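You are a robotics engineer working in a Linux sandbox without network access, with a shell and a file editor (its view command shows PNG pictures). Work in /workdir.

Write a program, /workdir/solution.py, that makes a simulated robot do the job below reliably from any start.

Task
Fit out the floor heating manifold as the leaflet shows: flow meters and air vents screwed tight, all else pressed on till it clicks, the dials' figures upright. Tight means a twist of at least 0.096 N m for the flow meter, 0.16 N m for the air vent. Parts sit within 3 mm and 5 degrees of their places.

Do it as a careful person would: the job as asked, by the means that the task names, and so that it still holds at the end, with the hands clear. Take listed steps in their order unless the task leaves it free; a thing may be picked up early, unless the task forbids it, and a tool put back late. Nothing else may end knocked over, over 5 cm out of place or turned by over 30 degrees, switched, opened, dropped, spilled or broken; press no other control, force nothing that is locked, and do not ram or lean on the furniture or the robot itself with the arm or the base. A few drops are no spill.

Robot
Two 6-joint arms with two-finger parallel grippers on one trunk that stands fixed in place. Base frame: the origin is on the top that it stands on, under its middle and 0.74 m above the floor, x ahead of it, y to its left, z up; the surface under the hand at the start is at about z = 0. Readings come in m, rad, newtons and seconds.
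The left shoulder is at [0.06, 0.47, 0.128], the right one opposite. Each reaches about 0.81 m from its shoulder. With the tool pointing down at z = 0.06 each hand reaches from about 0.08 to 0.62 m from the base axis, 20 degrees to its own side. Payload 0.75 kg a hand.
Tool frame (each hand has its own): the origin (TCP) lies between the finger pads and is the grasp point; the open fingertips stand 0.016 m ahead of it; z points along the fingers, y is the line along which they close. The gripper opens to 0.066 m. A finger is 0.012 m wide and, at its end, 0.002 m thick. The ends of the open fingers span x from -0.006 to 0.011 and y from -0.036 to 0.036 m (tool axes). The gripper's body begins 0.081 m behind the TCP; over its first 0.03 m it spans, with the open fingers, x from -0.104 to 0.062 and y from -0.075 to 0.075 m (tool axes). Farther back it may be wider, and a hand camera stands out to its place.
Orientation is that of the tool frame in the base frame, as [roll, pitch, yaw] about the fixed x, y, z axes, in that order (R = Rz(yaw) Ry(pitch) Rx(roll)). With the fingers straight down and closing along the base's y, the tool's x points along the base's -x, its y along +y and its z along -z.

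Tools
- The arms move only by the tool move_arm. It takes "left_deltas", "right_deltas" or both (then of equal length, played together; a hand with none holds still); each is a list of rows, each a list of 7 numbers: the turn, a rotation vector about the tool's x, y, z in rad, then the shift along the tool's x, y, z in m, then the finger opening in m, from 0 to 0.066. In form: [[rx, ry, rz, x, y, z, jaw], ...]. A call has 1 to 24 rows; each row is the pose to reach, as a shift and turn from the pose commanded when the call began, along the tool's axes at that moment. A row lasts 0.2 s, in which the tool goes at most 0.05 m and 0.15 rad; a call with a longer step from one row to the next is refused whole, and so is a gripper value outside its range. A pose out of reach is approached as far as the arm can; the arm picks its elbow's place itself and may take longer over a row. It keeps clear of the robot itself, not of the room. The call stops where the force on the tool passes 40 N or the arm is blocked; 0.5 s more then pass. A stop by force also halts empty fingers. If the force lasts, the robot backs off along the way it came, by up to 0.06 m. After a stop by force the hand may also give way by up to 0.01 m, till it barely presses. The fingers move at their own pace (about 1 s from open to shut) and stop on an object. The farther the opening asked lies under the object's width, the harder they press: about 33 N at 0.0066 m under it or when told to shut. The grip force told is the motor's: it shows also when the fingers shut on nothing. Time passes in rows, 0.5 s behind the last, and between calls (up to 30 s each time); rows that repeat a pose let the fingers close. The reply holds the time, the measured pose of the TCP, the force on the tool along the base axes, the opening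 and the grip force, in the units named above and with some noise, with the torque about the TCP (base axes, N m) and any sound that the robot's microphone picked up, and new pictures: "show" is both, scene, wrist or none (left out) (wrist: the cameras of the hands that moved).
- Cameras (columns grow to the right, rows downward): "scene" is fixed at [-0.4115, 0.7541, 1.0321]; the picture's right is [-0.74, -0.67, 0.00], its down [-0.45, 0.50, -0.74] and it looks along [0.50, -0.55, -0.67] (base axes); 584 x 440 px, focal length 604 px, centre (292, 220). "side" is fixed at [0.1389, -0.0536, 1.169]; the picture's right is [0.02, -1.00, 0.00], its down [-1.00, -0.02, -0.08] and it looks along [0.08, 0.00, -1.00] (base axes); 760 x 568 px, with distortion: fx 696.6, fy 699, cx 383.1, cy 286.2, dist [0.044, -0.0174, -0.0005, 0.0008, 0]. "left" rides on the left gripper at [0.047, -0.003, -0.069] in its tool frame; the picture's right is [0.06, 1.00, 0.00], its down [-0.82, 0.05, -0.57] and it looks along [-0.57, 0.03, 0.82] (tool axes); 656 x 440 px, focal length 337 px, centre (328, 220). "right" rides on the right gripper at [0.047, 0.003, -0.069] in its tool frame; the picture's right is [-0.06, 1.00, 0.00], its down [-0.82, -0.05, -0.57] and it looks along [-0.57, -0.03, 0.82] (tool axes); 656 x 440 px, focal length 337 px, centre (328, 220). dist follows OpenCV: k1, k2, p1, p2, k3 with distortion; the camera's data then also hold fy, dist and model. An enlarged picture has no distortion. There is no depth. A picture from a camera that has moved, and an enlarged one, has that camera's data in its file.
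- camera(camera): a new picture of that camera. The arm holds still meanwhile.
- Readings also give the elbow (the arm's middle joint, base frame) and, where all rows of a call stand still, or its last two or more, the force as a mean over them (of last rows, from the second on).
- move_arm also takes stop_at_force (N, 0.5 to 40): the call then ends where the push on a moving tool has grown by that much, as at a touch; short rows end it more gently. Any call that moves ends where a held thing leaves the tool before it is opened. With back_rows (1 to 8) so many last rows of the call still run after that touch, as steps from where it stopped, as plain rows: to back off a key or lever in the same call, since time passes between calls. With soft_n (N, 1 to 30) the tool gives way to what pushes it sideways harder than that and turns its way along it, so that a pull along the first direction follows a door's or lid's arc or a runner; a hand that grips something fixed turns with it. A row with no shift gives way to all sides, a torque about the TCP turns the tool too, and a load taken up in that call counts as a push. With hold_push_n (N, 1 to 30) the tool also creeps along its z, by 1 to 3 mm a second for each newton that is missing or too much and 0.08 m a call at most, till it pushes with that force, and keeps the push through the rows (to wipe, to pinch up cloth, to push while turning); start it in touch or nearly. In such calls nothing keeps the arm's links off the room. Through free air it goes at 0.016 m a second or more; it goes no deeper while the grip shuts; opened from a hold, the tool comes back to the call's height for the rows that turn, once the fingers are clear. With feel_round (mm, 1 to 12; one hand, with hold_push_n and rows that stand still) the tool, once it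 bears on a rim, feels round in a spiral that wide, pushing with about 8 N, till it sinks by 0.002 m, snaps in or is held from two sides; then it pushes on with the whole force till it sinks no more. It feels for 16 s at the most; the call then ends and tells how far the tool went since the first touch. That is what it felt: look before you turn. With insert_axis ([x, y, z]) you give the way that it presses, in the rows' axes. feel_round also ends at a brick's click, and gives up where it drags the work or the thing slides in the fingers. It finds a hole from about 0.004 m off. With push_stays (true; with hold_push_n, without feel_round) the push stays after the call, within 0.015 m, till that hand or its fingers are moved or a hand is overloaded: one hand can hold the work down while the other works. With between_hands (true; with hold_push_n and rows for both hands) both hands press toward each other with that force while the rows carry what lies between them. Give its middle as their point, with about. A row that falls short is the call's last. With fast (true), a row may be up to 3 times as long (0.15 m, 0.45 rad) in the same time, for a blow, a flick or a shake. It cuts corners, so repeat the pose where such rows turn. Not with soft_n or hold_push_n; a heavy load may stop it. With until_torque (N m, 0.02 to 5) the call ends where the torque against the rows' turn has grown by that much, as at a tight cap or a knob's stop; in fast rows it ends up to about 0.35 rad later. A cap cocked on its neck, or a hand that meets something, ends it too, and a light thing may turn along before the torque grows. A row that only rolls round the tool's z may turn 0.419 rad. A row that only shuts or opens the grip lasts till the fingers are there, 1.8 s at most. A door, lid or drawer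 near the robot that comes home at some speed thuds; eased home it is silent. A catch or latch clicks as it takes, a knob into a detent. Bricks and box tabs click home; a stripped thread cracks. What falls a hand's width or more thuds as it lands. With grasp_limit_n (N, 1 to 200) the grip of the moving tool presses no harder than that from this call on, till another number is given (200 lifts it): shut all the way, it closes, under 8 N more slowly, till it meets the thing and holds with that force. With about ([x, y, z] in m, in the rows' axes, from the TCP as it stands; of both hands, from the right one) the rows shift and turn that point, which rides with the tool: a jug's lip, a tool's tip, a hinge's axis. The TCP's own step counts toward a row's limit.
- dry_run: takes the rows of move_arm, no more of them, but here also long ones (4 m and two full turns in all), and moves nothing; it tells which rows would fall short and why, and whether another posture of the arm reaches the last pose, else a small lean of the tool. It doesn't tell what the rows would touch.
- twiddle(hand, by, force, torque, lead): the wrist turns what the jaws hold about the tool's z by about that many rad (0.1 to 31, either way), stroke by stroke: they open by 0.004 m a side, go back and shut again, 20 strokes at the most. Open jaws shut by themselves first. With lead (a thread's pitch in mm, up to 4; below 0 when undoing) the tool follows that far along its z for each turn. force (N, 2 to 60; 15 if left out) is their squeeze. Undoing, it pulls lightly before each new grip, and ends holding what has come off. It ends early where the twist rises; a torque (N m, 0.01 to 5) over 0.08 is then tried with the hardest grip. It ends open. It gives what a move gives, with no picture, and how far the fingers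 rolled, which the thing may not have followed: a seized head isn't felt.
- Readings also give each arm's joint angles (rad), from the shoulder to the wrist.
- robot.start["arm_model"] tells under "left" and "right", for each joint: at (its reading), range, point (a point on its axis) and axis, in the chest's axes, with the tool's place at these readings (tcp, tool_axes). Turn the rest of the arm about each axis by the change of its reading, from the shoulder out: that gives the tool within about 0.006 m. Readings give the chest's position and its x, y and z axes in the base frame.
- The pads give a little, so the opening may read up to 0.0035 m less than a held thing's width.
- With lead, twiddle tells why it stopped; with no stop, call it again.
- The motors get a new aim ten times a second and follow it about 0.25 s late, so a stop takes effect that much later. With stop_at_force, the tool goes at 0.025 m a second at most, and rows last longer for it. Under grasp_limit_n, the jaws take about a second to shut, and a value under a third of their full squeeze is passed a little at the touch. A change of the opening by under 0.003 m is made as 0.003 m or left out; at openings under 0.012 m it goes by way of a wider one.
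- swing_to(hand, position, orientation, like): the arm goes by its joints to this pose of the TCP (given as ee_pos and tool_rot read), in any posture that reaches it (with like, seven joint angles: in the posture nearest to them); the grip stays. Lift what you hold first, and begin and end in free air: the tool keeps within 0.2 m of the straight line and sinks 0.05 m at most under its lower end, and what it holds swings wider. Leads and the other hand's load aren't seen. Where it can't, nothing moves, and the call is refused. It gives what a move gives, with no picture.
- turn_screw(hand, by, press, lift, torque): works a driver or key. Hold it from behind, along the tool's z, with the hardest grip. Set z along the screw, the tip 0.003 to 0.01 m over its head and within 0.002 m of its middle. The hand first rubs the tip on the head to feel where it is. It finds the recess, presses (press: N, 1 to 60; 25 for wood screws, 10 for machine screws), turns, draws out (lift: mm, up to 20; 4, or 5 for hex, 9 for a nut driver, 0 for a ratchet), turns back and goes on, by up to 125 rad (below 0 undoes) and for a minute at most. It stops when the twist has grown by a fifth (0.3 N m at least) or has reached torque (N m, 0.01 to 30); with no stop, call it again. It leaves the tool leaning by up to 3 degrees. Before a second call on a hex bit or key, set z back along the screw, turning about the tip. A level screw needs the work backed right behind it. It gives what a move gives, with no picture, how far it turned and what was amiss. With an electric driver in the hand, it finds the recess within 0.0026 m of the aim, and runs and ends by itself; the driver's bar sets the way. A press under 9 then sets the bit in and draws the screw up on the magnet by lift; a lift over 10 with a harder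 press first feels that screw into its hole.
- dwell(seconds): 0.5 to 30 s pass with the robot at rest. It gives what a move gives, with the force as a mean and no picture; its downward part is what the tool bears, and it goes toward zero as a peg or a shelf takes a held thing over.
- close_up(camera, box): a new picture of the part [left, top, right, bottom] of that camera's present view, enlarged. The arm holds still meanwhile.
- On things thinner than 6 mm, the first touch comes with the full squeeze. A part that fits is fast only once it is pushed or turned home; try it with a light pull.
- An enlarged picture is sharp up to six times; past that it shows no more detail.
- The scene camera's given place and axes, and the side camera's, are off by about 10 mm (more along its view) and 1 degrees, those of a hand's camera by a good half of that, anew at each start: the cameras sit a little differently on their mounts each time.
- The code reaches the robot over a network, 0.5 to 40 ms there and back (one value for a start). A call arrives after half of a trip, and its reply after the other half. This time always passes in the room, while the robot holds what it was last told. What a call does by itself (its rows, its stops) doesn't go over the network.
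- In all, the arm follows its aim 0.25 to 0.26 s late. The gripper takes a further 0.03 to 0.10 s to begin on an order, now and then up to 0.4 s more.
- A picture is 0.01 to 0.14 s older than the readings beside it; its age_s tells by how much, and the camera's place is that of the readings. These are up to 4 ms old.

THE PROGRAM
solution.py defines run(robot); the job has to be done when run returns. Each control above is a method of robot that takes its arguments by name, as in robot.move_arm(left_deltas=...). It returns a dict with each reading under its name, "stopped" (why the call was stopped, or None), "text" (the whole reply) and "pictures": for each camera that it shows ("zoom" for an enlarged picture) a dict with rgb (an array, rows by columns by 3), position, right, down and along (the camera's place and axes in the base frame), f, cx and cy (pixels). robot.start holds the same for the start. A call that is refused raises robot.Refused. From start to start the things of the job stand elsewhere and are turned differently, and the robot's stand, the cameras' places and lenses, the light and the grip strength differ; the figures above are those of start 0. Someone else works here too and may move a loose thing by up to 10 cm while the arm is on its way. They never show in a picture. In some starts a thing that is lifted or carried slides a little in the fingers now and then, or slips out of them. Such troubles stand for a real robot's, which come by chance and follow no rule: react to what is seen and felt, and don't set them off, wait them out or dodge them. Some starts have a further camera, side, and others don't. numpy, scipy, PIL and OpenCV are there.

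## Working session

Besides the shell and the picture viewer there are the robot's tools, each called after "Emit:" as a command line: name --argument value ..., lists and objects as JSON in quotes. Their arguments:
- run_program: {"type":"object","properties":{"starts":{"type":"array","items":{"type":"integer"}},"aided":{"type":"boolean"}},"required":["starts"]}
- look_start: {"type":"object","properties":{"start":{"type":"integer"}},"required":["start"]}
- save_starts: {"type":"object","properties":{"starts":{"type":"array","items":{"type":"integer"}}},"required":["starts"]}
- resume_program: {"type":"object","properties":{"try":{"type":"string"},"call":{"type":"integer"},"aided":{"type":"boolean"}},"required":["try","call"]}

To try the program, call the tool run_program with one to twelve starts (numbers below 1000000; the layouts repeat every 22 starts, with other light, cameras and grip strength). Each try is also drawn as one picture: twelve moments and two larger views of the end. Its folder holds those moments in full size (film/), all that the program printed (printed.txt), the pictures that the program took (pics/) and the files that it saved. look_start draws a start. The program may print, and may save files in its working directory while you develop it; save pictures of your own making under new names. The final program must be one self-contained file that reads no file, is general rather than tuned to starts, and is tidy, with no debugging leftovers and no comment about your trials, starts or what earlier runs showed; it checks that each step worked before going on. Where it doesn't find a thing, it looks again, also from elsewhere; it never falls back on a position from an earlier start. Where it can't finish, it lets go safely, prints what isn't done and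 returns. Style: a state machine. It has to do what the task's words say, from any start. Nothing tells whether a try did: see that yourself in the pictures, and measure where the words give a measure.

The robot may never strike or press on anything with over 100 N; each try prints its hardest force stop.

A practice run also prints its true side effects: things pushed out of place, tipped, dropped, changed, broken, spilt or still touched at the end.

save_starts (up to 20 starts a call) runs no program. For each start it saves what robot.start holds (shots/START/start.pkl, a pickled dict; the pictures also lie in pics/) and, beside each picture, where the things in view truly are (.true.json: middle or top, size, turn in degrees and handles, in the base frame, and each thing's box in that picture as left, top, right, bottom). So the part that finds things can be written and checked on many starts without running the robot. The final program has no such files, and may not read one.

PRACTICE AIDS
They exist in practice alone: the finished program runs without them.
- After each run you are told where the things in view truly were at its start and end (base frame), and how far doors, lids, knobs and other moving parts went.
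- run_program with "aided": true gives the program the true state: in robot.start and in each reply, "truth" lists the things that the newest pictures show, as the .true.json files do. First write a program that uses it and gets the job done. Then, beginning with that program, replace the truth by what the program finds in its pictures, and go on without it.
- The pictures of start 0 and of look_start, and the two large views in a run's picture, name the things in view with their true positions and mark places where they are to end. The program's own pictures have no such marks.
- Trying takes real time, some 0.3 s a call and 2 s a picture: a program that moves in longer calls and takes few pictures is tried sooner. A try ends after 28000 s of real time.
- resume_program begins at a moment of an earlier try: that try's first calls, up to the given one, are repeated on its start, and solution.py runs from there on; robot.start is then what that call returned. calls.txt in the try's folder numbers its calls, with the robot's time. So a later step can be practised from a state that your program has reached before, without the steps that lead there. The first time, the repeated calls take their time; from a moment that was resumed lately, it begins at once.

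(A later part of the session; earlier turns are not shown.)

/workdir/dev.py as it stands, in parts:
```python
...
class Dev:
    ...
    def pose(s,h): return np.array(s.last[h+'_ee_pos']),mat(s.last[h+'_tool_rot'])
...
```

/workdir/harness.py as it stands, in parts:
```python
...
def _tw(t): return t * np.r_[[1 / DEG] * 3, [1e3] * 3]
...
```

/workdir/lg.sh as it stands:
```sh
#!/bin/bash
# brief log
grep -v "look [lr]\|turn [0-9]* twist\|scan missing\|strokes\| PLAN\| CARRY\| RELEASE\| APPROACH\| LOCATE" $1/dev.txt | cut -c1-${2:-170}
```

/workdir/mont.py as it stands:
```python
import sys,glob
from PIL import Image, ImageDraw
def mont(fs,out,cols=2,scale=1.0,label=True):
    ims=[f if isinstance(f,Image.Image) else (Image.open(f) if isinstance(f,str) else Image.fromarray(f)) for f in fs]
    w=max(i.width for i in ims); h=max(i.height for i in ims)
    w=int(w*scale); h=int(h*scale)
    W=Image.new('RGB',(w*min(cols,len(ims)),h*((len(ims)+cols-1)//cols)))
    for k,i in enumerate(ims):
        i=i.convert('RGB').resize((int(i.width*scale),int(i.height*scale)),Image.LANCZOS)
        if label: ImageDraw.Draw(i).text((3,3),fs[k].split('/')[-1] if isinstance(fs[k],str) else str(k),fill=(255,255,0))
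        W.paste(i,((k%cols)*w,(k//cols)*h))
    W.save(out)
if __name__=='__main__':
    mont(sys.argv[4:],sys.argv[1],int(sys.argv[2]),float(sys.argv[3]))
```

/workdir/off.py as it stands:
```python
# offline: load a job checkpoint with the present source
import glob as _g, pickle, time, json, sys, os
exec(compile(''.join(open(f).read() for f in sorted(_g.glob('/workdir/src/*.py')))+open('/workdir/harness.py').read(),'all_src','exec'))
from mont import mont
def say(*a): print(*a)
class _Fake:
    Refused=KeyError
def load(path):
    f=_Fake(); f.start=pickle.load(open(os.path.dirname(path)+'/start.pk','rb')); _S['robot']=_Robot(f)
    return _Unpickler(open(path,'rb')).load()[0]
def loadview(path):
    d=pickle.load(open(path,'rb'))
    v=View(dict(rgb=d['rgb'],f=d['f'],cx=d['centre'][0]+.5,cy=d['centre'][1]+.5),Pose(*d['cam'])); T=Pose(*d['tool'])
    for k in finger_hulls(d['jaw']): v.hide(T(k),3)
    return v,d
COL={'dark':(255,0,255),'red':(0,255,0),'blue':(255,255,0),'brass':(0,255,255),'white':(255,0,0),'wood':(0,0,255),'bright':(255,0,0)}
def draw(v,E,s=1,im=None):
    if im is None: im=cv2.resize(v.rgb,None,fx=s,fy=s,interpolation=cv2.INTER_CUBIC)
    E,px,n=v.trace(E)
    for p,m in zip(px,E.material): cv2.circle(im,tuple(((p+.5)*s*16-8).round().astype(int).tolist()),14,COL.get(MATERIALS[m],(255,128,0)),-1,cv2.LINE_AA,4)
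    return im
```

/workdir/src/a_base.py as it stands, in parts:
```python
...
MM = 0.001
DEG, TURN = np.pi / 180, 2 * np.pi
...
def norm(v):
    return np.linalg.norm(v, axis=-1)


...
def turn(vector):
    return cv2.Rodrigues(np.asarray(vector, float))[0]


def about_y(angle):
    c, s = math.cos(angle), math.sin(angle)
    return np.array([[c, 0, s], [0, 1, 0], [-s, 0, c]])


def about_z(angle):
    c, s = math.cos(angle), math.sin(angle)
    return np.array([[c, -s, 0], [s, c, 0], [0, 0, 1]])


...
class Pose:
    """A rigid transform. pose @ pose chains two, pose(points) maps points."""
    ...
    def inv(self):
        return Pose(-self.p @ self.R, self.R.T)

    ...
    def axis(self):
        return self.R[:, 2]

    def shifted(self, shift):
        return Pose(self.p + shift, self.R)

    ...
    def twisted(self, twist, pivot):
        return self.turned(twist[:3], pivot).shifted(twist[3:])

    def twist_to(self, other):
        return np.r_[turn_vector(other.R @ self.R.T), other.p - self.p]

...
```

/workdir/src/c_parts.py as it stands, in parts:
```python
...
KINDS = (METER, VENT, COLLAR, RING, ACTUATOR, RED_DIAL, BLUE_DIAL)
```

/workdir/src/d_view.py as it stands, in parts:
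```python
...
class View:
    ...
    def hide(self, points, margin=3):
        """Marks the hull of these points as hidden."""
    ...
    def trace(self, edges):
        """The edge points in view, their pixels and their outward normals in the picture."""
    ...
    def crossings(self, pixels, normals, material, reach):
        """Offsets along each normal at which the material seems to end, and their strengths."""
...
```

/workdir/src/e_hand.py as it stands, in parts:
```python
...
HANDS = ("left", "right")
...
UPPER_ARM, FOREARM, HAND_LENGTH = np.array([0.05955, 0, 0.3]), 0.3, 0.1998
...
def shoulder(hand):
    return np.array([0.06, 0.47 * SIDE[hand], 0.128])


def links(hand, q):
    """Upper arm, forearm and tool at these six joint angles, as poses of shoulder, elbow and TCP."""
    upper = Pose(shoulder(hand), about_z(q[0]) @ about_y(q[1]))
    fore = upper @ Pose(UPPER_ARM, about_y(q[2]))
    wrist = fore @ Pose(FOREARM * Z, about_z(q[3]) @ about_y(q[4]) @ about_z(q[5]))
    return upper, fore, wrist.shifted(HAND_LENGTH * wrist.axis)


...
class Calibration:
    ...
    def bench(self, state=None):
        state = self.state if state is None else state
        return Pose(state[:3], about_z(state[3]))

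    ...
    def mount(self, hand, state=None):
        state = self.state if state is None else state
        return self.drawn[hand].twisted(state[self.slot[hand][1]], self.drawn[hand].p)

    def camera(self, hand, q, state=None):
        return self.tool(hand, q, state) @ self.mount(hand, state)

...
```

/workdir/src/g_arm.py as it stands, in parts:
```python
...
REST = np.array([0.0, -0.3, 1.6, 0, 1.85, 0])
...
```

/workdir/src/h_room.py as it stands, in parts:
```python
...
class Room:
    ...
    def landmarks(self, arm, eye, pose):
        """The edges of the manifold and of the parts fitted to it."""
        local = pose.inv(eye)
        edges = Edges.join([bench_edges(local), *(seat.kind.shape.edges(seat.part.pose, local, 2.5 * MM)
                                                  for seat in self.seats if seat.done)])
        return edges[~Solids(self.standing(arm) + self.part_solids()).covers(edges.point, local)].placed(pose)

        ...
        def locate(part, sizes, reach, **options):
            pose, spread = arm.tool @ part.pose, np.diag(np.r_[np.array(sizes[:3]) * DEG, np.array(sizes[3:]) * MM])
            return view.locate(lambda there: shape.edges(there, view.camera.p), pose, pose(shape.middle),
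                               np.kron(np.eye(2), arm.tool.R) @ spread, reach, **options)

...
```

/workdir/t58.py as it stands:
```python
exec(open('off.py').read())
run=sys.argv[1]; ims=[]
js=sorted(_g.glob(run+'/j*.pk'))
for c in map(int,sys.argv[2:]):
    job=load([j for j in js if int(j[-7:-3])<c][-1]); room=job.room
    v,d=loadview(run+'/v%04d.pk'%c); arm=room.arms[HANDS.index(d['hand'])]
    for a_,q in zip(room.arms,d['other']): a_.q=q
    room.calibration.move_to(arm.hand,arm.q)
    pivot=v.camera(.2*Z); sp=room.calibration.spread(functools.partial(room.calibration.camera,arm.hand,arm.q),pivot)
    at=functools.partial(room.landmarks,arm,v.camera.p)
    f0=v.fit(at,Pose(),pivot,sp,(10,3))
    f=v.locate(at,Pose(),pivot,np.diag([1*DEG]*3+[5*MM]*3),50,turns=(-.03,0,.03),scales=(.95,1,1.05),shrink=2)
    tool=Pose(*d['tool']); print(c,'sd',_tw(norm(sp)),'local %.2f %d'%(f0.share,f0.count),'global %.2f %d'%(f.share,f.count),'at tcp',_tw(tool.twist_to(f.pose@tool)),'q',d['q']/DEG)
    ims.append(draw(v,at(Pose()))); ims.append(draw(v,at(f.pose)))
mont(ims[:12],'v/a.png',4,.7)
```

```bash
cd /workdir && ls runs/028_start4 | grep -v "^[ovj][0-9]" ; ls runs/028_start4/pics | head -8; python3 t58.py runs/028_start4 20 22 24 26 28 30 34 36 46 80 83 92 103 114 133 145 2>&1 | cut -c1-200; ./lg.sh runs/028_start4 | head -60
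```

```text
calls.txt
dev.txt
film
film.png
moves.pk
pics
printed.txt
solution.py
start.pk
000_left.json
000_left.png
000_right.json
000_right.png
000_scene.json
000_scene.png
000_side.json
000_side.png
20 sd [ 3.2  3.2  3.8 53.8 81.8 11.5] local 0.93 442 global 0.93 442 at tcp [-0.1  0.3 -0.1  1.1  0.2 -0.3] q [-27.2   1.8  83.8 -18.1 103.2 -60.9]
22 sd [ 3.   3.4  3.8 54.3 81.3 13.7] local 0.88 331 global 0.89 330 at tcp [-0.4  0.3 -0.3  0.9  1.7  1.2] q [ -12.3  -29.   119.4  -37.4   82.2 -101.7]
24 sd [0.2 0.2 0.2 0.8 0.9 0.6] local 0.16 103 global 0.95 112 at tcp [-0.5  0.  -0.4  0.2 -4.1 -4.1] q [-19.6  12.4 110.  -28.3  59.7 -96.6]
26 sd [0.3 0.3 0.2 0.9 0.9 0.8] local 0.36 152 global 0.83 174 at tcp [ 0.3  0.  -0.6  3.6 -9.  -3.4] q [-26.6  14.7 104.1 -16.9  63.7  70.6]
28 sd [0.3 0.3 0.3 1.2 1.1 1. ] local 0.42 323 global 0.75 338 at tcp [  0.2   0.6  -1.3   4.2 -11.   -0.7] q [ -9.7  14.3 117.2 -53.5  58.7 110. ]
30 sd [0.3 0.3 0.3 1.2 1.2 1. ] local 0.35 250 global 0.74 284 at tcp [  0.1   0.5  -1.2   4.  -11.9  -0.9] q [-12.6  17.5 118.  -56.5  54.6 112. ]
34 sd [0.5 0.3 0.3 1.7 2.3 2.1] local 0.72 189 global 0.73 189 at tcp [ 0.1  0.6  0.3 -0.1 -0.5  0.6] q [  79.8   12.6  133.4 -150.6   25.7  157. ]
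36 sd [0.1 0.2 0.1 0.4 0.6 0.3] local 0.67 126 global 0.73 126 at tcp [ 0.1 -0.1  0.2  1.2  0.5  0.1] q [  79.3   18.2  129.6 -154.4   26.5  160.2]
46 sd [0.2 0.2 0.2 0.9 0.9 0.7] local 0.66 262 global 0.70 257 at tcp [-0.5  0.5 -0.1  0.6  0.1  2.3] q [  62.    23.6   77.1  -10.5   40.4 -166.5]
80 sd [0.1 0.1 0.1 0.3 0.3 0.3] local 0.80 338 global 0.81 340 at tcp [-0.   0.3  0.   0.6 -0.1 -0.1] q [  62.8   17.3   84.2  -12.1   39.5 -164.5]
83 sd [0.3 0.3 0.1 0.9 0.9 0.8] local 0.42 478 global 0.89 506 at tcp [-0.7 -0.8  0.2 -9.5 -1.3 -2.6] q [ -50.8   36.4   42.    -4.2  102.7 -161.9]
92 sd [0.3 0.3 0.1 0.9 0.9 0.8] local 0.34 462 global 0.89 494 at tcp [-0.7 -0.8  0.1 -9.5 -1.3 -2.3] q [ -51.    35.4   44.1   -4.1  102.3 -162.1]
103 sd [0.3 0.3 0.1 0.9 0.9 0.8] local 0.43 468 global 0.88 498 at tcp [-0.7 -0.8  0.1 -9.3 -1.2 -1.9] q [ -50.8   34.9   45.1   -4.1  101.5 -162.2]
114 sd [0.3 0.3 0.1 0.9 0.9 0.8] local 0.50 493 global 0.90 512 at tcp [-0.6 -0.7  0.1 -9.4 -1.2 -2.3] q [ -50.7   34.7   44.6   -4.   101.9 -161.5]
133 sd [0.3 0.3 0.1 0.9 0.9 0.8] local 0.88 510 global 0.89 512 at tcp [ 0.3 -1.1 -0.  -4.8 -0.6 -0.7] q [ -50.7   34.6   44.8   -3.9  101.8 -162. ]
145 sd [0.1 0.1 0.1 0.2 0.2 0.2] local 0.86 457 global 0.92 460 at tcp [ 0.2 -0.6  0.  -2.  -0.  -0.3] q [ -51.5   33.7   47.2   -4.   100.1 -162.8]
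44 #22   pick ('left', 'flow meter [ 69. 207.  11.] tilt 96 d6.8', 'lean -0 w62 relay', 'spin 70', 'score 2.4')
47 #24   pick ('left', 'flow meter [ 70. 203.  11.] tilt 96 d1.0', 'lean -0 w62 relay', 'spin 260', 'score 1.3')
54 #26   pick ('left', 'flow meter [ 73. 201.  11.] tilt 96 d1.0', 'lean -0 w62 relay', 'spin 230', 'score -0.7')
57 #28 GRASP 
59 #31   pick ('right', 'flow meter [-124.  -12.   11.] tilt 96 d4.5', 'lean 40 w16 ', 'spin 180', 'score 3.5')
67 #34 GRASP 
72 #40       line z 18.5 [ 0.5 -0.2  0.5] F [-1.7 -3.4  1. ]
74 #43     held True 0.91/0.86 50 slid [-0.6  0.   0.2 -3.4 -5.4 -0.6] mid [-2.7 -0.7 17.2] lean 40.4 0.1 jaw 14.2
81 #46     held True 0.96/0.93 46 slid [-0.6 -0.6 -0.   0.2 -0.1  0.7] mid [-2.5 -0.8 17.4] lean 40.2 -0.0 jaw 14.2
81 #46 INSERT flow meter 2
85 #52     held True 0.94/0.99 48 slid [ 0.7 -0.2  0.1  0.3  0.   5.4] mid [-2.6 -0.6 17.3] lean 40.2 -0.1 jaw 14.2
91 #59       sink off [ 3.9 -3.2] rim +0.0 depth 4.8 at [ 4.9 -3.4] F [1.2 1.  2.1]
99 #67       sink off [0. 0.] rim -4.8 depth 1.6 at [1.1 1.3] F [-2.4 -1.8  8.5]
107 #76       sink off [0.8 1. ] rim -4.8 depth 4.5 at [0.4 0.5] F [ -7.9 -12.   12.1]
110 #79 CHECK 
110 #80     seated flow meter 2 True 0.91 125 [ 0.   0.2 -0.   0.4  0.   4.9]
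110 #80 SCREW flow meter 2
122 #89 !! Could not screw the part tight: the part is not in the grip.
122 #89 RECOVER 
124 #91 CHECK 
124 #92     seated flow meter 2 True 0.86 124 [-0.8 -1.5  0.  -7.7 -2.   2.9]
124 #92 SCREW flow meter 2
130 #100 !! Could not screw the part tight: the part is not in the grip.
130 #100 RECOVER 
132 #102 CHECK 
132 #103     seated flow meter 2 True 0.69 119 [-0.3 -2.9  0.  -6.9 -2.5  3.9]
132 #103 SCREW flow meter 2
139 #111 !! Could not screw the part tight: the part is not in the grip.
139 #111 RECOVER 
141 #113 CHECK 
141 #114     seated flow meter 2 True 0.52 120 [ 0.1 -4.2  0.  -5.7 -2.6  6. ]
141 #114 SCREW flow meter 2
145 #118       ! move_arm ['stopped in row 2 (left hand): the force on the tool passed its limit at 46 N (the readings are from after the stop); the commanded pose is now
145 #118 !! Could not screw the part tight: stopped: stopped in row 2 (left hand): the force on the tool passed its limit at 46 N (the readings are from after the stop); 
145 #118 RECOVER 
146 #120 CHECK 
146 #121     seated flow meter 2 True 0.76 113 [-0.1 -2.5  0.  -6.5 -3.   3.1]
146 #121 SCREW flow meter 2
153 #130 !! Could not screw the part tight: the part is not in the grip.
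153 #130 RECOVER 
156 #132 CHECK 
156 #133     seated flow meter 2 True 0.91 122 [-0.2 -1.3  0.  -2.9 -0.1  3.8]
156 #133 SCREW flow meter 2
161 #140 !! Could not screw the part tight: the part is not in the grip.
161 #140 RECOVER 
163 #142 CHECK 
163 #143     seated flow meter 2 True 0.88 128 [ 0.  -0.5  0.  -1.1  0.4  5. ]
163 #143 SCREW flow meter 2
167 #147 !! Could not screw the part tight: the part is not in the grip.
```

```bash
cd /workdir && cat > t59.py <<'EOF'
# collect camera poses (bench frame) of all views of a run by wide search
exec(open('off.py').read())
for run in sys.argv[1:]:
    js=sorted(_g.glob(run+'/j*.pk')); out=[]; lastq={}
    for f in sorted(_g.glob(run+'/v*.pk')):
        c=int(f[-7:-3]); v,d=loadview(f)
        if d['hand'] in lastq and np.abs(lastq[d['hand']]-d['q']).max()<.1: continue
        job=load([j for j in js if int(j[-7:-3])<c][-1]); room=job.room
        arm=room.arms[HANDS.index(d['hand'])]
        for a_,q in zip(room.arms,d['other']): a_.q=q
        room.calibration.state[:4]=d['bench']
        if d['held']:
            k=next(k for k in KINDS if k.name==d['held'][0]); v.hide((Pose(*d['tool'])@Pose(*d['held'][1:]))(k.shape.hull),8)
        pivot=v.camera(.2*Z)
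        at=functools.partial(room.landmarks,arm,v.camera.p)
        if len(v.trace(at(Pose()))[0])<150: continue
        f=v.locate(at,Pose(),pivot,np.diag([1.5*DEG]*3+[8*MM]*3),50,turns=(-.03,0,.03),scales=(.95,1,1.05),shrink=2)
        f=v.fit(at,f.pose,pivot,np.diag([5*DEG]*3+[20*MM]*3),(3,3))
        if f.share<.7 or f.count<150: continue
        lastq[d['hand']]=d['q']
        cam=f.pose.inv@v.camera
        out.append(dict(c=c,hand=d['hand'],q=d['q'],cam=(cam.p,cam.R),info=f.information,share=f.share,count=f.count,held=bool(d['held'])))
    pickle.dump(out,open(run+'/cams.pk','wb')); print(run,len(out))
EOF
python3 t59.py runs/028_start4 runs/028_start10 runs/028_start2 runs/028_start8 & python3 t59.py runs/028_start0 runs/028_start21 runs/028_start6 runs/028_start19 runs/028_start7 runs/028_start17 runs/028_start20 runs/028_start3; wait
cat > t60.py <<'EOF'
# batch fit of the calibration model
exec(open('off.py').read())
from scipy.optimize import least_squares
def prep(run):
    job=load(run+'/j0000.pk'); cal=job.room.calibration; V=pickle.load(open(run+'/cams.pk','rb'))
    return cal,V
def fit(run,verbose=True):
    cal,V=prep(run); x0=cal.state.copy(); L=np.linalg.cholesky(cal.covariance)
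    for v in V:
        v['W']=np.linalg.cholesky(np.linalg.inv(np.linalg.inv(v['info']+1e-3*np.eye(6))+np.diag(cal.NEARBY**2))).T
    def res(u,raw=False):
        x=x0+L@u; r=[]
        for h in HANDS: x[cal.slot[h][2]]=0
        for v in V:
            cam=Pose(*v['cam']); m=cal.camera(v['hand'],v['q'],x); pivot=cam(.2*Z)
            t=Pose(pivot).twist_to(m@cam.inv@Pose(pivot)); r.append(t if raw else v['W']@t)
        return r if raw else np.r_[np.concatenate(r),u]
    s=least_squares(res,np.zeros(len(x0)))
    x=x0+L@s.x
    print(run,'n',len(V),'chi2/dof %.2f'%(2*s.cost/(6*len(V))),'bench',x[:3]*1e3,x[3]/DEG)
    for h in HANDS: print('  ',h,x[cal.slot[h][0]]/DEG,_tw(x[cal.slot[h][1]]))
    if verbose:
        for v,t in zip(V,res(s.x,True)): print('   ',v['c'],v['hand'][0],'%.2f %d'%(v['share'],v['count']),_tw(t),'chi %.1f'%norm(v['W']@t),(v['q']/DEG).round())
if __name__=='__main__':
    for k,run in enumerate(sys.argv[1:]): fit(run,k==0)
EOF
python3 t60.py runs/028_start4 runs/028_start{10,2,8,0,21,6,19,7,17,20,3}
```

```text
runs/028_start4 16
runs/028_start10 10
runs/028_start2 10
runs/028_start8 10
runs/028_start0 10
runs/028_start21 14
runs/028_start6 12
runs/028_start19 11
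runs/028_start7 12
runs/028_start17 10
runs/028_start20 12
runs/028_start3 10
runs/028_start4 n 16 chi2/dof 5.16 bench [321.   31.3  -3.9] -0.30598743682488505
   left [-1.3  0.9 -1.   3.6 -1.   0.8] [-0.1  0.3  0.5  9.7  2.2 -7.1]
   right [ 0.1  1.3 -0.7 -1.6 -0.8  5.2] [0.1 0.5 0.5 4.7 2.5 0. ]
    5 r 0.90 304 [0.1 0.7 0.1 0.1 0.5 2.3] chi 4.2 [ 62.  -2.  81.   3. 104.  38.]
    7 r 0.83 602 [ 0.   0.3  0.1  1.4 -0.6  0.4] chi 3.4 [ 54.  18.  71.  20.  80. -62.]
    9 r 0.80 266 [ 0.2  0.8  0.1  0.6 -1.2 -1.4] chi 3.7 [49. 19. 65.  6. 98. 54.]
    12 l 0.89 910 [-0.2  0.1 -0.1  1.7  0.3  0.6] chi 3.6 [-66.   2.  78.  -4. 104. -41.]
    14 l 0.85 522 [-0.2 -0.1 -0.2  0.7 -2.   0.8] chi 5.0 [-47.   8.  87. -20.  77.  63.]
    16 l 0.88 395 [-0.2  0.2 -0.2  1.   1.9 -0.7] chi 4.5 [-42.   9.  81.  -7.  94. -54.]
    18 l 0.89 819 [-0.2  0.2 -0.2  2.   0.7  0.6] chi 4.4 [-56.  -1.  85.  -3.  98. -17.]
    20 l 0.93 442 [-0.3  0.3  0.  -0.3  1.6 -0.9] chi 3.8 [-27.   2.  84. -18. 103. -61.]
    22 l 0.89 330 [-0.5  0.2  0.  -0.7  0.4  0.5] chi 2.9 [ -12.  -29.  119.  -37.   82. -102.]
    28 l 0.76 342 [-0.2  0.2 -0.2 -0.8 -2.4 -0.6] chi 5.2 [-10.  14. 117. -53.  59. 110.]
    34 r 0.74 188 [ 0.1  0.9  0.3 -1.8  0.6  0.2] chi 4.1 [  80.   13.  133. -151.   26.  157.]
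    46 r 0.75 226 [-0.3  0.6 -0.1 -0.5 -0.8  1.1] chi 3.9 [  62.   24.   77.  -11.   40. -167.]
    80 r 0.81 340 [ 0.2  0.4  0.1  0.3  0.1 -0.4] chi 2.8 [  63.   17.   84.  -12.   40. -164.]
    83 l 0.89 506 [-0.2 -0.2  0.  -0.9  0.7 -1.1] chi 3.7 [ -51.   36.   42.   -4.  103. -162.]
    121 l 0.85 518 [-0.2 -0.2 -0.1 -0.8  0.6 -0.3] chi 3.0 [ -51.   30.   54.   -4.   93. -162.]
    124 l 0.88 496 [-0.2 -0.1 -0.1 -1.2  0.7 -0.6] chi 3.7 [ -51.   36.   44.   -4.  102. -162.]
runs/028_start10 n 10 chi2/dof 0.59 bench [ 363.1 -117.4    0.8] 0.35924111120681473
   left [ 1.6 -0.5  0.4 -2.9  1.9  4.7] [-0.5  0.7 -0.2  0.9 -0.4  1.9]
   right [-0.5 -0.2  0.1  2.3  0.1 -2.9] [-0.1 -0.1  0.3  6.3 -4.4 -0.9]
runs/028_start2 n 10 chi2/dof 0.35 bench [ 367.3 -122.6   -0.2] -0.01857930223990863
   left [ 1.2 -0.2 -0.  -3.6 -0.5  0.9] [-0.1 -0.2  0.1  1.1  3.5 -1.1]
   right [-0.3 -0.4  0.6  0.  -1.1  0.8] [ 0.2 -0.4 -0.1 -1.9  1.9 -7.9]
runs/028_start8 n 10 chi2/dof 5.22 bench [363.5 -27.4   0.7] -0.48377105311548635
   left [-0.5 -0.   0.2 -2.1 -2.6 -2.4] [-0.1 -0.5 -0.6  0.  -3.6  5.8]
   right [-0.2 -1.2  1.4 -1.   0.8  2. ] [ 0.2 -0.2 -0.1  3.7 -0.3 -8.5]
runs/028_start0 n 10 chi2/dof 0.29 bench [257.8 -19.1   0.2] 0.5598050835254745
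   left [ 0.8  0.1 -0.  -0.9  3.6 -0.9] [-0.3  0.2  0.1 -0.4 -7.5 11.6]
   right [ 0.7 -0.1  0.2 -0.6  0.7  1.4] [-0.1 -0.8  0.1 -4.3  0.8  1.9]
runs/028_start21 n 14 chi2/dof 0.50 bench [ 360.3 -119.    -0.9] -0.057203629926697634
   left [-0.2  0.4 -0.1  0.8  1.3 -1.2] [ 0.6 -0.3 -0.1  1.5 -4.5  9. ]
   right [-0.1 -0.1  0.4  0.7  0.5  1.4] [-0.2 -0.5  0.1  0.4 -0.9 -0.7]
runs/028_start6 n 12 chi2/dof 1.25 bench [ 360.2 -122.4    0.4] -0.3848634251175232
   left [ 0.2  0.1 -0.2 -1.6  0.6  4. ] [ 0.   0.4 -0.3  7.4 -0.7 -2.5]
   right [-0.9 -0.2  0.3  1.3  2.   0.1] [-0.5  0.4  0.6  4.3  2.2  1.1]
runs/028_start19 n 11 chi2/dof 0.47 bench [ 366.7 -118.2    0.7] 0.33162350637428406
   left [ 1.  -0.1 -0.1 -1.9  1.   0.1] [-0.1 -0.  -0.1  2.1 -1.3  1.3]
   right [ 0.2  0.2 -0.3  0.6 -0.9  0.6] [ 0.  -0.3  0.4 -0.3 -0.9  3.3]
runs/028_start7 n 12 chi2/dof 0.65 bench [ 360.2 -118.8   -0. ] -0.07216095794002288
   left [-0.4  0.2  0.   1.1  1.3  1.2] [ 0.4 -0.1 -0.1 -2.6 -1.4 -0.4]
   right [-0.6 -0.1  0.1  1.8  1.3  3.5] [ 0.9 -0.3 -0.1 -1.4  7.  -2.9]
runs/028_start17 n 10 chi2/dof 1.23 bench [303.9  27.2   0.5] 0.24307678790844361
   left [ 1.2 -0.5  0.3 -3.9  2.6 -2.9] [ -0.4  -0.7  -0.1 -10.4   9.   11.3]
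   right [-0.6 -1.   1.3  1.9  2.2  0.5] [ 0.1 -0.   0.3 -3.5  2.5  2.3]
runs/028_start20 n 12 chi2/dof 1.48 bench [ 364.8 -119.6   -1.2] -0.06782715106627599
   left [-1.2  0.8 -0.5  3.2 -0.1  1. ] [-0.4 -0.3 -0.5  6.9 -0.8 -3.3]
   right [ 1.4  0.2  0.2 -3.5 -0.8 -2.9] [ 0.4 -0.2 -0.1 -1.2  1.3 -7.4]
runs/028_start3 n 10 chi2/dof 3.76 bench [310.5  27.6  -0.8] 0.10524737443861747
   left [-0.7 -0.6  0.9 -0.8 -1.1 -3. ] [ 0.2 -0.1 -0.3  1.1 -3.6 -1.7]
   right [ 0.5 -0.5  1.2 -0.8 -0.   1.2] [-0.4 -0.1  0.4  1.2 -3.  -3.4]
```

```bash
cd /workdir && cat > t61.py <<'EOF'
# batch fit with extended calibration models
exec(open('off.py').read())
from scipy.optimize import least_squares
def loads(hand,q):
    upper, fore, tool = links(hand, q)
    wrist = fore(FOREARM * Z)
    masses = ((0.8, (upper.p + fore.p) / 2), (0.7, (fore.p + wrist) / 2), (1.0, wrist + tool.R @ [-0.01, 0, 0.07]))
    joints = ((upper.p, Z, 0), (upper.p, upper.R[:, 1], 0), (fore.p, fore.R[:, 1], 1), (wrist, fore.axis, 2),
              (wrist, fore.R @ about_z(q[3])[:, 1], 2), (wrist, tool.axis, 2))
    return np.array([sum(9.8 * mass * (axis[1] * (centre - point)[0] - axis[0] * (centre - point)[1]) for mass, centre in masses[first:]) for point, axis, first in joints])
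EXT={'tilt':np.array([1,1])*DEG,'base':np.tile(np.r_[[1*DEG]*3,[3*MM]*3],2),'sag':np.tile([0,.003,.003,.02,.02,.02],2),'scale':np.full(12,.01),'len':np.full(8,3*MM),'twist':np.full(12,.5*DEG)}
def fwd(hand,q,e,i):
    g=lambda n,k: e[n][i*k:(i+1)*k] if n in e else np.zeros(k)
    q=q+g('scale',6)*(q-REST)
    if 'sag' in e: q=q+g('sag',6)*loads(hand,q)
    l=g('len',4); t=g('twist',6)
    upper=Pose(shoulder(hand)).twisted(g('base',6),shoulder(hand))@Pose(R=about_z(q[0])@turn(t[0]*X)@about_y(q[1]))
    fore=upper@Pose(UPPER_ARM+[l[0],l[3],l[1]],turn([t[1],0,t[2]])@about_y(q[2]))
    wrist=fore@Pose((FOREARM+l[2])*Z,turn(t[3]*X)@about_z(q[3])@turn(t[4]*X)@about_y(q[4])@turn(t[5]*X)@about_z(q[5]))
    return wrist.shifted(HAND_LENGTH*wrist.axis)
def fit(run,names,verbose=False):
    job=load(run+'/j0000.pk'); cal=job.room.calibration; V=pickle.load(open(run+'/cams.pk','rb'))
    x0=cal.state.copy(); L=np.linalg.cholesky(cal.covariance)
    for v in V: v['W']=np.linalg.cholesky(np.linalg.inv(np.linalg.inv(v['info']+1e-3*np.eye(6))+np.diag(cal.NEARBY**2))).T
    def split(u):
        e={}; k=40
        for n in names: e[n]=u[k:k+len(EXT[n])]*EXT[n]; k+=len(EXT[n])
        return x0+L@u[:40],e
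    def res(u,raw=False):
        x,e=split(u); r=[]
        B=cal.bench(x)
        if 'tilt' in e: B=B@Pose(R=turn(np.r_[e['tilt'],0]))
        for v in V:
            h=v['hand']; cam=Pose(*v['cam']); m=B.inv@fwd(h,v['q']+x[cal.slot[h][0]],e,HANDS.index(h))@cal.mount(h,x); pivot=cam(.2*Z)
            t=Pose(pivot).twist_to(m@cam.inv@Pose(pivot)); r.append(t if raw else v['W']@t)
        return r if raw else np.r_[np.concatenate(r),u]
    s=least_squares(res,np.zeros(40+sum(len(EXT[n]) for n in names)),method='lm')
    x,e=split(s.x)
    if verbose:
        print(run,{n:(e[n]/np.maximum(EXT[n],1e-9)).round(2).tolist() for n in e})
    return 2*s.cost/(6*len(V))
if __name__=='__main__':
    runs=['runs/028_start%d'%s for s in (4,8,3,20,17,6,2)]
    for names in sys.argv[1:]:
        names=[n for n in names.split(',') if n]
        print(names,['%.2f'%fit(r,names,len(sys.argv)==2) for r in runs],flush=True)
EOF
python3 t61.py , tilt base sag & python3 t61.py scale len twist; wait
```

```text
[] ['5.16', '5.22', '3.76', '1.48', '1.23', '1.25', '0.35']
['scale'] ['4.17', '2.15', '2.08', '1.01', '0.95', '1.17', '0.26']
['tilt'] ['4.22', '5.03', '3.72', '0.81', '1.22', '0.90', '0.30']
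['len'] ['3.77', '4.75', '3.61', '1.15', '1.11', '1.24', '0.28']
['base'] ['3.54', '4.69', '3.38', '0.46', '1.15', '0.79', '0.26']
['twist'] ['3.85', '3.73', '2.91', '0.98', '1.13', '1.05', '0.28']
['sag'] ['4.41', '4.29', '3.19', '1.29', '1.16', '1.21', '0.31']
```

```bash
cd /workdir && python3 t60.py runs/028_start8; python3 t60.py runs/028_start3; python3 t60.py runs/028_start20; cat runs/028_start4/pics/000_left.json; cat runs/028_start2/pics/000_left.json
```

```text
runs/028_start8 n 10 chi2/dof 5.22 bench [363.5 -27.4   0.7] -0.48377105311548635
   left [-0.5 -0.   0.2 -2.1 -2.6 -2.4] [-0.1 -0.5 -0.6  0.  -3.6  5.8]
   right [-0.2 -1.2  1.4 -1.   0.8  2. ] [ 0.2 -0.2 -0.1  3.7 -0.3 -8.5]
    5 r 0.92 652 [ 0.  -0.2  0.1 -2.2  0.  -0.3] chi 3.6 [ 62.  -2.  82.   3. 103.  38.]
    7 r 0.86 586 [ 0.2 -0.1  0.7  0.5  0.1  0.7] chi 5.8 [ 46.  16.  74.  19.  80. -67.]
    9 r 0.80 256 [-0.3 -0.  -0.9 -1.3 -1.5  1.8] chi 5.9 [41. 19. 67.  5. 97. 49.]
    12 l 0.91 877 [-0.2 -0.  -0.1 -0.3 -0.7  0.9] chi 2.9 [-63.  17.  58.  -3. 109. -38.]
    14 l 0.87 482 [-0.3 -0.1 -1.2 -0.4 -0.2 -0.6] chi 9.2 [-49.  25.  61. -16.  87.  63.]
    16 l 0.87 374 [ 0.2 -0.2  0.4  1.4  0.3  0.4] chi 4.8 [-45.  28.  52.  -2. 105. -53.]
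    18 l 0.93 430 [-0.1  0.5  0.3 -0.5  2.3  0.2] chi 6.0 [-33.  16.  62. -14. 112. -65.]
    20 l 0.92 497 [-0.1  0.3  0.3 -0.1 -1.5 -0.7] chi 4.7 [-23.  11.  74. -33. 101. -85.]
    23 r 0.84 182 [-0.4 -0.3 -0.2  0.4 -1.7 -0.6] chi 3.2 [70. 30. 75. -7. 73. 86.]
    57 r 0.90 348 [-0.3  0.  -0.   0.8  2.2 -0.8] chi 5.4 [ 46.  39.  42.  19.  85. -56.]
runs/028_start3 n 10 chi2/dof 3.76 bench [310.5  27.6  -0.8] 0.10524737443861747
   left [-0.7 -0.6  0.9 -0.8 -1.1 -3. ] [ 0.2 -0.1 -0.3  1.1 -3.6 -1.7]
   right [ 0.5 -0.5  1.2 -0.8 -0.   1.2] [-0.4 -0.1  0.4  1.2 -3.  -3.4]
    5 r 0.91 441 [-0.1  0.1  0.  -0.6  0.2 -1.1] chi 2.7 [ 62.  -2.  83.   3. 103.  38.]
    7 r 0.85 566 [ 0.4 -0.   0.5 -0.2  1.2 -0.1] chi 5.7 [ 55.  18.  72.  17.  79. -58.]
    9 r 0.81 255 [-0.3  0.4 -0.9  0.1 -2.1 -0.4] chi 7.3 [50. 19. 65.  5. 97. 59.]
    12 l 0.93 811 [-0.1 -0.3 -0.3 -1.2 -0.7 -0.4] chi 4.1 [-65.   1.  79.  -3. 104. -40.]
    14 l 0.83 482 [-0.3 -0.1 -0.6 -0.3  0.2 -0.9] chi 4.9 [-50.   9.  85. -17.  77.  65.]
    16 l 0.91 375 [ 0.2 -0.4  0.4  1.1  1.   1.1] chi 5.2 [-45.  10.  79.  -3.  94. -52.]
    18 l 0.93 419 [-0.3  0.3  0.3 -0.4  1.2  0.4] chi 4.4 [-29.  -1.  86. -14. 104. -60.]
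    20 l 0.90 485 [ 0.1  0.4  0.1  0.3 -1.6 -0.2] chi 3.5 [-18.  -4.  94. -34.  97. -78.]
    104 r 0.81 262 [-0.1 -0.4  0.2  0.2  1.  -0. ] chi 3.7 [  50.   24.   62.    1.   93. -161.]
    143 r 0.84 685 [-0.1  0.  -0.  -0.3 -0.3  1.5] chi 3.0 [ 49.  24.  64.   1.  93. -47.]
runs/028_start20 n 12 chi2/dof 1.48 bench [ 364.8 -119.6   -1.2] -0.06782715106627599
   left [-1.2  0.8 -0.5  3.2 -0.1  1. ] [-0.4 -0.3 -0.5  6.9 -0.8 -3.3]
   right [ 1.4  0.2  0.2 -3.5 -0.8 -2.9] [ 0.4 -0.2 -0.1 -1.2  1.3 -7.4]
    5 r 0.92 876 [ 0.2  0.   0.  -0.2 -0.9  1. ] chi 2.6 [ 62.  -2.  82.   3. 104.  38.]
    7 r 0.83 562 [ 0.   0.2  0.   0.3 -0.8  0.2] chi 2.0 [ 33.   3.  92.  23.  80. -75.]
    9 r 0.83 242 [ 0.   0.3 -0.1  1.3 -0.7 -0.3] chi 3.1 [28.  7. 83.  7. 95. 43.]
    12 l 0.93 770 [-0.2  0.3 -0.1  0.5  0.3  0.8] chi 2.3 [-68.  31.  33.  -4. 119. -43.]
    14 l 0.82 547 [-0.2  0.1 -0.2 -0.2  0.3 -0.1] chi 2.3 [-54.  35.  44. -20.  89.  52.]
    16 l 0.92 433 [-0.3  0.3 -0.1  0.9  0.9 -0.7] chi 3.4 [-50.  34.  41.  -8. 108. -64.]
    18 l 0.92 431 [-0.2  0.5 -0.   0.4  0.8 -0.8] chi 3.6 [-40.  32.  39. -21. 114. -79.]
    20 l 0.91 470 [-0.   0.3 -0.1  1.2  0.7 -0.6] chi 3.0 [-33.  20.  62. -38.  93. -99.]
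    54 l 0.90 159 [ 0.1 -0.3  0.1 -0.5 -0.1  0.6] chi 1.5 [-69.  39.  61.  57.  50. 100.]
    74 l 0.87 307 [ 0.1  0.6  0.1 -0.9 -0.5  1.1] chi 3.1 [-72.  34.  71.  62.  51.  93.]
    77 r 0.86 398 [ 0.1  0.   0.2 -0.4  0.7 -0.9] chi 2.9 [  45.   35.   43.    4.  102. -160.]
    113 r 0.84 208 [-0.1  0.2  0.1 -0.7  0.2 -0.3] chi 1.9 [45. 33. 49.  3. 98.  1.]
{"position": [0.2754, 0.3394, 0.3977], "right": [-0.0583, 0.9983, 0.0064], "down": [0.8228, 0.0445, 0.5666], "along": [0.5653, 0.0384, -0.8239], "f": 337.0, "cx": 328.0, "cy": 220.0, "age_s": 0.049}{"position": [0.2611, 0.1718, 0.3641], "right": [-0.0554, 0.9984, 0.0104], "down": [0.8224, 0.0397, 0.5676], "along": [0.5662, 0.04, -0.8232], "f": 337.0, "cx": 328.0, "cy": 220.0, "age_s": 0.043}
```

```bash
cd /workdir && python3 - <<'EOF'
s=open('t61.py').read()
s=s.replace("'twist':np.full(12,.5*DEG)}","'twist':np.full(12,.5*DEG),'lash':np.full(12,.4*DEG),'lload':np.full(12,.4*DEG),'sin':np.full(12,.5*DEG),'cos':np.full(12,.5*DEG),'sin2':np.full(12,.4*DEG),'cos2':np.full(12,.4*DEG),'foc':np.full(2,.01)}")
s=s.replace("def fwd(hand,q,e,i):","def fwd(hand,q,e,i,way):")
s=s.replace("    l=g('len',4)","    q=q+g('lash',6)*way+g('sin',6)*np.sin(q)+g('cos',6)*np.cos(q)+g('sin2',6)*np.sin(2*q)+g('cos2',6)*np.cos(2*q)\n    if 'lload' in e: q=q+g('lload',6)*np.tanh(loads(hand,q)/.05)\n    l=g('len',4)")
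s=s.replace("HANDS.index(h))@cal.mount(h,x); pivot=cam(.2*Z)","HANDS.index(h),v['way'])@cal.mount(h,x); pivot=cam(.2*Z)\n            if 'foc' in e: m=m@Pose(Z*e['foc'][HANDS.index(h)]*norm(cam.p-.08*Z))")
s=s.replace("    def split(u):","""    M=[]; f=open(run+'/moves.pk','rb')
    while True:
        try: M.append(pickle.load(f))
        except EOFError: break
    for v in V:
        way=np.zeros(6); prev=None
        for m in M:
            if m[2]==v['hand'] and m[0]<v['c']:
                for a in m[3]:
                    if prev is not None: way=np.clip(way+(a-prev)/.012,-1,1)
                    prev=a
        v['way']=way
    def split(u):""")
open('t61.py','w').write(s)
EOF
python3 t61.py lash lload foc lash,base & python3 t61.py sin,cos sin2,cos2 lash,tilt; wait
```

```text
['lash'] ['4.56', '1.81', '1.32', '1.02', '0.86', '1.15', '0.23']
['sin', 'cos'] ['3.90', '2.21', '1.80', '0.95', '0.93', '1.13', '0.25']
['sin2', 'cos2'] ['3.80', '2.17', '1.58', '0.81', '0.97', '1.04', '0.24']
['lash', 'tilt'] ['3.66', '1.71', '1.14', '0.61', '0.85', '0.83', '0.22']
['lload'] ['4.57', '4.35', '3.25', '1.39', '1.17', '1.23', '0.31']
['foc'] ['3.46', '5.13', '3.62', '1.40', '1.21', '1.24', '0.35']
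['lash', 'base'] ['3.07', '1.57', '1.01', '0.34', '0.83', '0.75', '0.20']
```

```bash
cd /workdir && python3 t61.py lash,base,foc lash,tilt,foc & python3 t61.py lash,tilt,foc,sag lash,foc,tilt,sin,cos; wait; python3 t61.py lash,tilt,foc
```

```text
['lash', 'base', 'foc'] ['1.93', '1.37', '0.94', '0.34', '0.82', '0.73', '0.20']
['lash', 'tilt', 'foc', 'sag'] ['2.07', '1.32', '0.93', '0.54', '0.79', '0.75', '0.20']
['lash', 'tilt', 'foc'] ['2.43', '1.52', '1.08', '0.60', '0.83', '0.81', '0.22']
['lash', 'foc', 'tilt', 'sin', 'cos'] ['1.84', '1.08', '0.72', '0.42', '0.68', '0.70', '0.19']
runs/028_start4 {'lash': [-0.03, 0.01, 0.19, -0.38, -0.09, -0.06, -0.12, 0.15, 0.19, -0.2, -0.22, -0.22], 'tilt': [-0.17, 0.44], 'foc': [-1.63, 0.51]}
runs/028_start8 {'lash': [-0.45, -0.43, -0.73, -0.18, -0.53, -2.08, -0.19, -0.18, -0.25, -0.69, -0.64, -1.12], 'tilt': [-0.24, -0.12], 'foc': [-0.33, 0.79]}
runs/028_start3 {'lash': [-0.73, -0.22, -0.43, -0.14, -0.38, -1.3, -0.26, -0.31, -0.35, -0.25, -0.46, -0.94], 'tilt': [-0.01, -0.58], 'foc': [-0.18, -0.38]}
runs/028_start20 {'lash': [-0.05, -0.06, 0.0, -0.04, -0.08, -0.35, -0.12, -0.17, -0.07, -0.03, -0.19, -0.32], 'tilt': [-0.24, 0.57], 'foc': [0.03, -0.13]}
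runs/028_start17 {'lash': [-0.07, -0.13, -0.24, -0.17, -0.2, -0.58, -0.13, -0.25, -0.23, -0.06, -0.32, -0.35], 'tilt': [0.12, -0.14], 'foc': [0.29, 0.23]}
runs/028_start6 {'lash': [-0.02, 0.04, -0.02, 0.06, 0.07, 0.03, 0.0, -0.17, 0.03, 0.03, 0.12, 0.29], 'tilt': [0.28, -0.3], 'foc': [-0.17, -0.19]}
runs/028_start2 {'lash': [-0.01, -0.12, -0.12, -0.03, -0.07, -0.02, -0.03, -0.02, -0.01, 0.06, -0.21, 0.02], 'tilt': [-0.01, -0.09], 'foc': [-0.04, -0.11]}
['lash', 'tilt', 'foc'] ['2.43', '1.52', '1.08', '0.60', '0.83', '0.81', '0.22']
```

```bash
cd /workdir && cat > t62.py <<'EOF'
# intrinsics from well-anchored views
exec(open('off.py').read())
from scipy.optimize import least_squares
for run in sys.argv[1:]:
    js=sorted(_g.glob(run+'/j*.pk')); V=pickle.load(open(run+'/cams.pk','rb'))
    for hand in HANDS:
        D=[]
        for w in V:
            if w['hand']!=hand or w['count']<250: continue
            c=w['c']; v,d=loadview(run+'/v%04d.pk'%c)
            job=load([j for j in js if int(j[-7:-3])<c][-1]); room=job.room; arm=room.arms[HANDS.index(hand)]
            for a_,q in zip(room.arms,d['other']): a_.q=q
            room.calibration.state[:4]=d['bench']; v.camera=Pose(*w['cam'])
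            E,px,n=v.trace(room.landmarks(arm,v.camera.p,Pose()))
            off,st=v.crossings(px,n,E.material,4)
            k=(st*np.exp(-.5*(off/2)**2)).argmax(1); o=off[np.arange(len(k)),k]; s=st[np.arange(len(k)),k]
            keep=s>.3; D.append((v,E.point[keep],(px+o[:,None]*n)[keep],n[keep]))
        def res(x):
            r=[]
            for i,(v,P,px,n) in enumerate(D):
                cam=v.camera.twisted(x[4+6*i:10+6*i]*.01,v.camera.p); l=cam.inv(P); u=l[:,:2]/l[:,2:]
                u=u*(1+x[1]*.01*(u**2).sum(1,keepdims=True))
                r.append(((u*v.f*(1+x[0]*.01)+v.centre+x[2:4]-px)*n).sum(1))
            return np.concatenate(r)
        s=least_squares(res,np.zeros(4+6*len(D)),loss='cauchy',f_scale=.6)
        print(run,hand,len(D),'f%% %.2f k1%% %.2f c %.1f %.1f'%tuple(s.x[:4]),'mad %.2f -> %.2f'%(np.median(abs(res(0*s.x))),np.median(abs(s.fun))),flush=True)
EOF
python3 t62.py runs/028_start{4,8,3,20,17,6} & python3 t62.py runs/028_start{2,10,0,21,19,7} > /tmp/b.txt; wait; cat /tmp/b.txt; grep -h '"f"' -o runs/028_start*/pics/000_left.json | wc -l; cat runs/028_start*/pics/000_{left,right}.json | grep -o '"f": [0-9.]*, "cx": [0-9.]*, "cy": [0-9.]*' | sort | uniq -c
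```

```text
runs/028_start4 left 10 f% -0.41 k1% 0.02 c -0.6 -2.1 mad 0.28 -> 0.26
runs/028_start4 right 4 f% -0.68 k1% -0.38 c 1.0 -1.3 mad 0.33 -> 0.32
runs/028_start8 left 5 f% -0.96 k1% -0.10 c -1.0 -2.2 mad 0.27 -> 0.26
runs/028_start8 right 4 f% -0.41 k1% -0.13 c 0.5 -2.2 mad 0.36 -> 0.35
runs/028_start3 left 5 f% -1.07 k1% -0.09 c -1.4 -2.8 mad 0.27 -> 0.26
runs/028_start3 right 5 f% -0.93 k1% -0.18 c 0.4 -2.9 mad 0.39 -> 0.37
runs/028_start20 left 6 f% -0.40 k1% 0.13 c -0.6 -1.8 mad 0.31 -> 0.29
runs/028_start20 right 3 f% -0.38 k1% -0.26 c 0.1 -1.5 mad 0.28 -> 0.28
runs/028_start17 left 7 f% -0.88 k1% 0.03 c -0.9 -2.9 mad 0.29 -> 0.28
runs/028_start17 right 2 f% -0.48 k1% -0.05 c 0.4 -4.5 mad 0.33 -> 0.33
runs/028_start6 left 6 f% -0.49 k1% -0.06 c -0.7 -1.8 mad 0.33 -> 0.32
runs/028_start6 right 3 f% -0.60 k1% -0.40 c 0.8 -3.9 mad 0.29 -> 0.28
runs/028_start2 left 4 f% -0.69 k1% 0.03 c -0.9 -2.8 mad 0.31 -> 0.29
runs/028_start2 right 2 f% -0.67 k1% -0.21 c 0.6 -2.5 mad 0.30 -> 0.28
runs/028_start10 left 5 f% -0.54 k1% 0.28 c -0.5 -3.4 mad 0.29 -> 0.26
runs/028_start10 right 4 f% 0.14 k1% -0.25 c -1.0 -0.9 mad 0.39 -> 0.38
runs/028_start0 left 5 f% -0.72 k1% 0.01 c -0.9 -3.7 mad 0.29 -> 0.27
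runs/028_start0 right 2 f% -0.39 k1% 0.00 c 0.2 -1.3 mad 0.29 -> 0.29
runs/028_start21 left 5 f% -0.48 k1% 0.03 c -0.3 -2.0 mad 0.26 -> 0.24
runs/028_start21 right 6 f% -0.79 k1% -0.06 c -0.4 -1.9 mad 0.32 -> 0.30
runs/028_start19 left 7 f% -0.97 k1% -0.01 c -1.2 -3.0 mad 0.34 -> 0.32
runs/028_start19 right 2 f% -0.45 k1% -0.03 c 0.7 -4.6 mad 0.29 -> 0.26
runs/028_start7 left 5 f% -1.15 k1% -0.06 c -1.2 -3.0 mad 0.27 -> 0.25
runs/028_start7 right 6 f% -0.50 k1% -0.08 c 0.3 -0.7 mad 0.34 -> 0.33
12
     24 "f": 337.0, "cx": 328.0, "cy": 220.0
```

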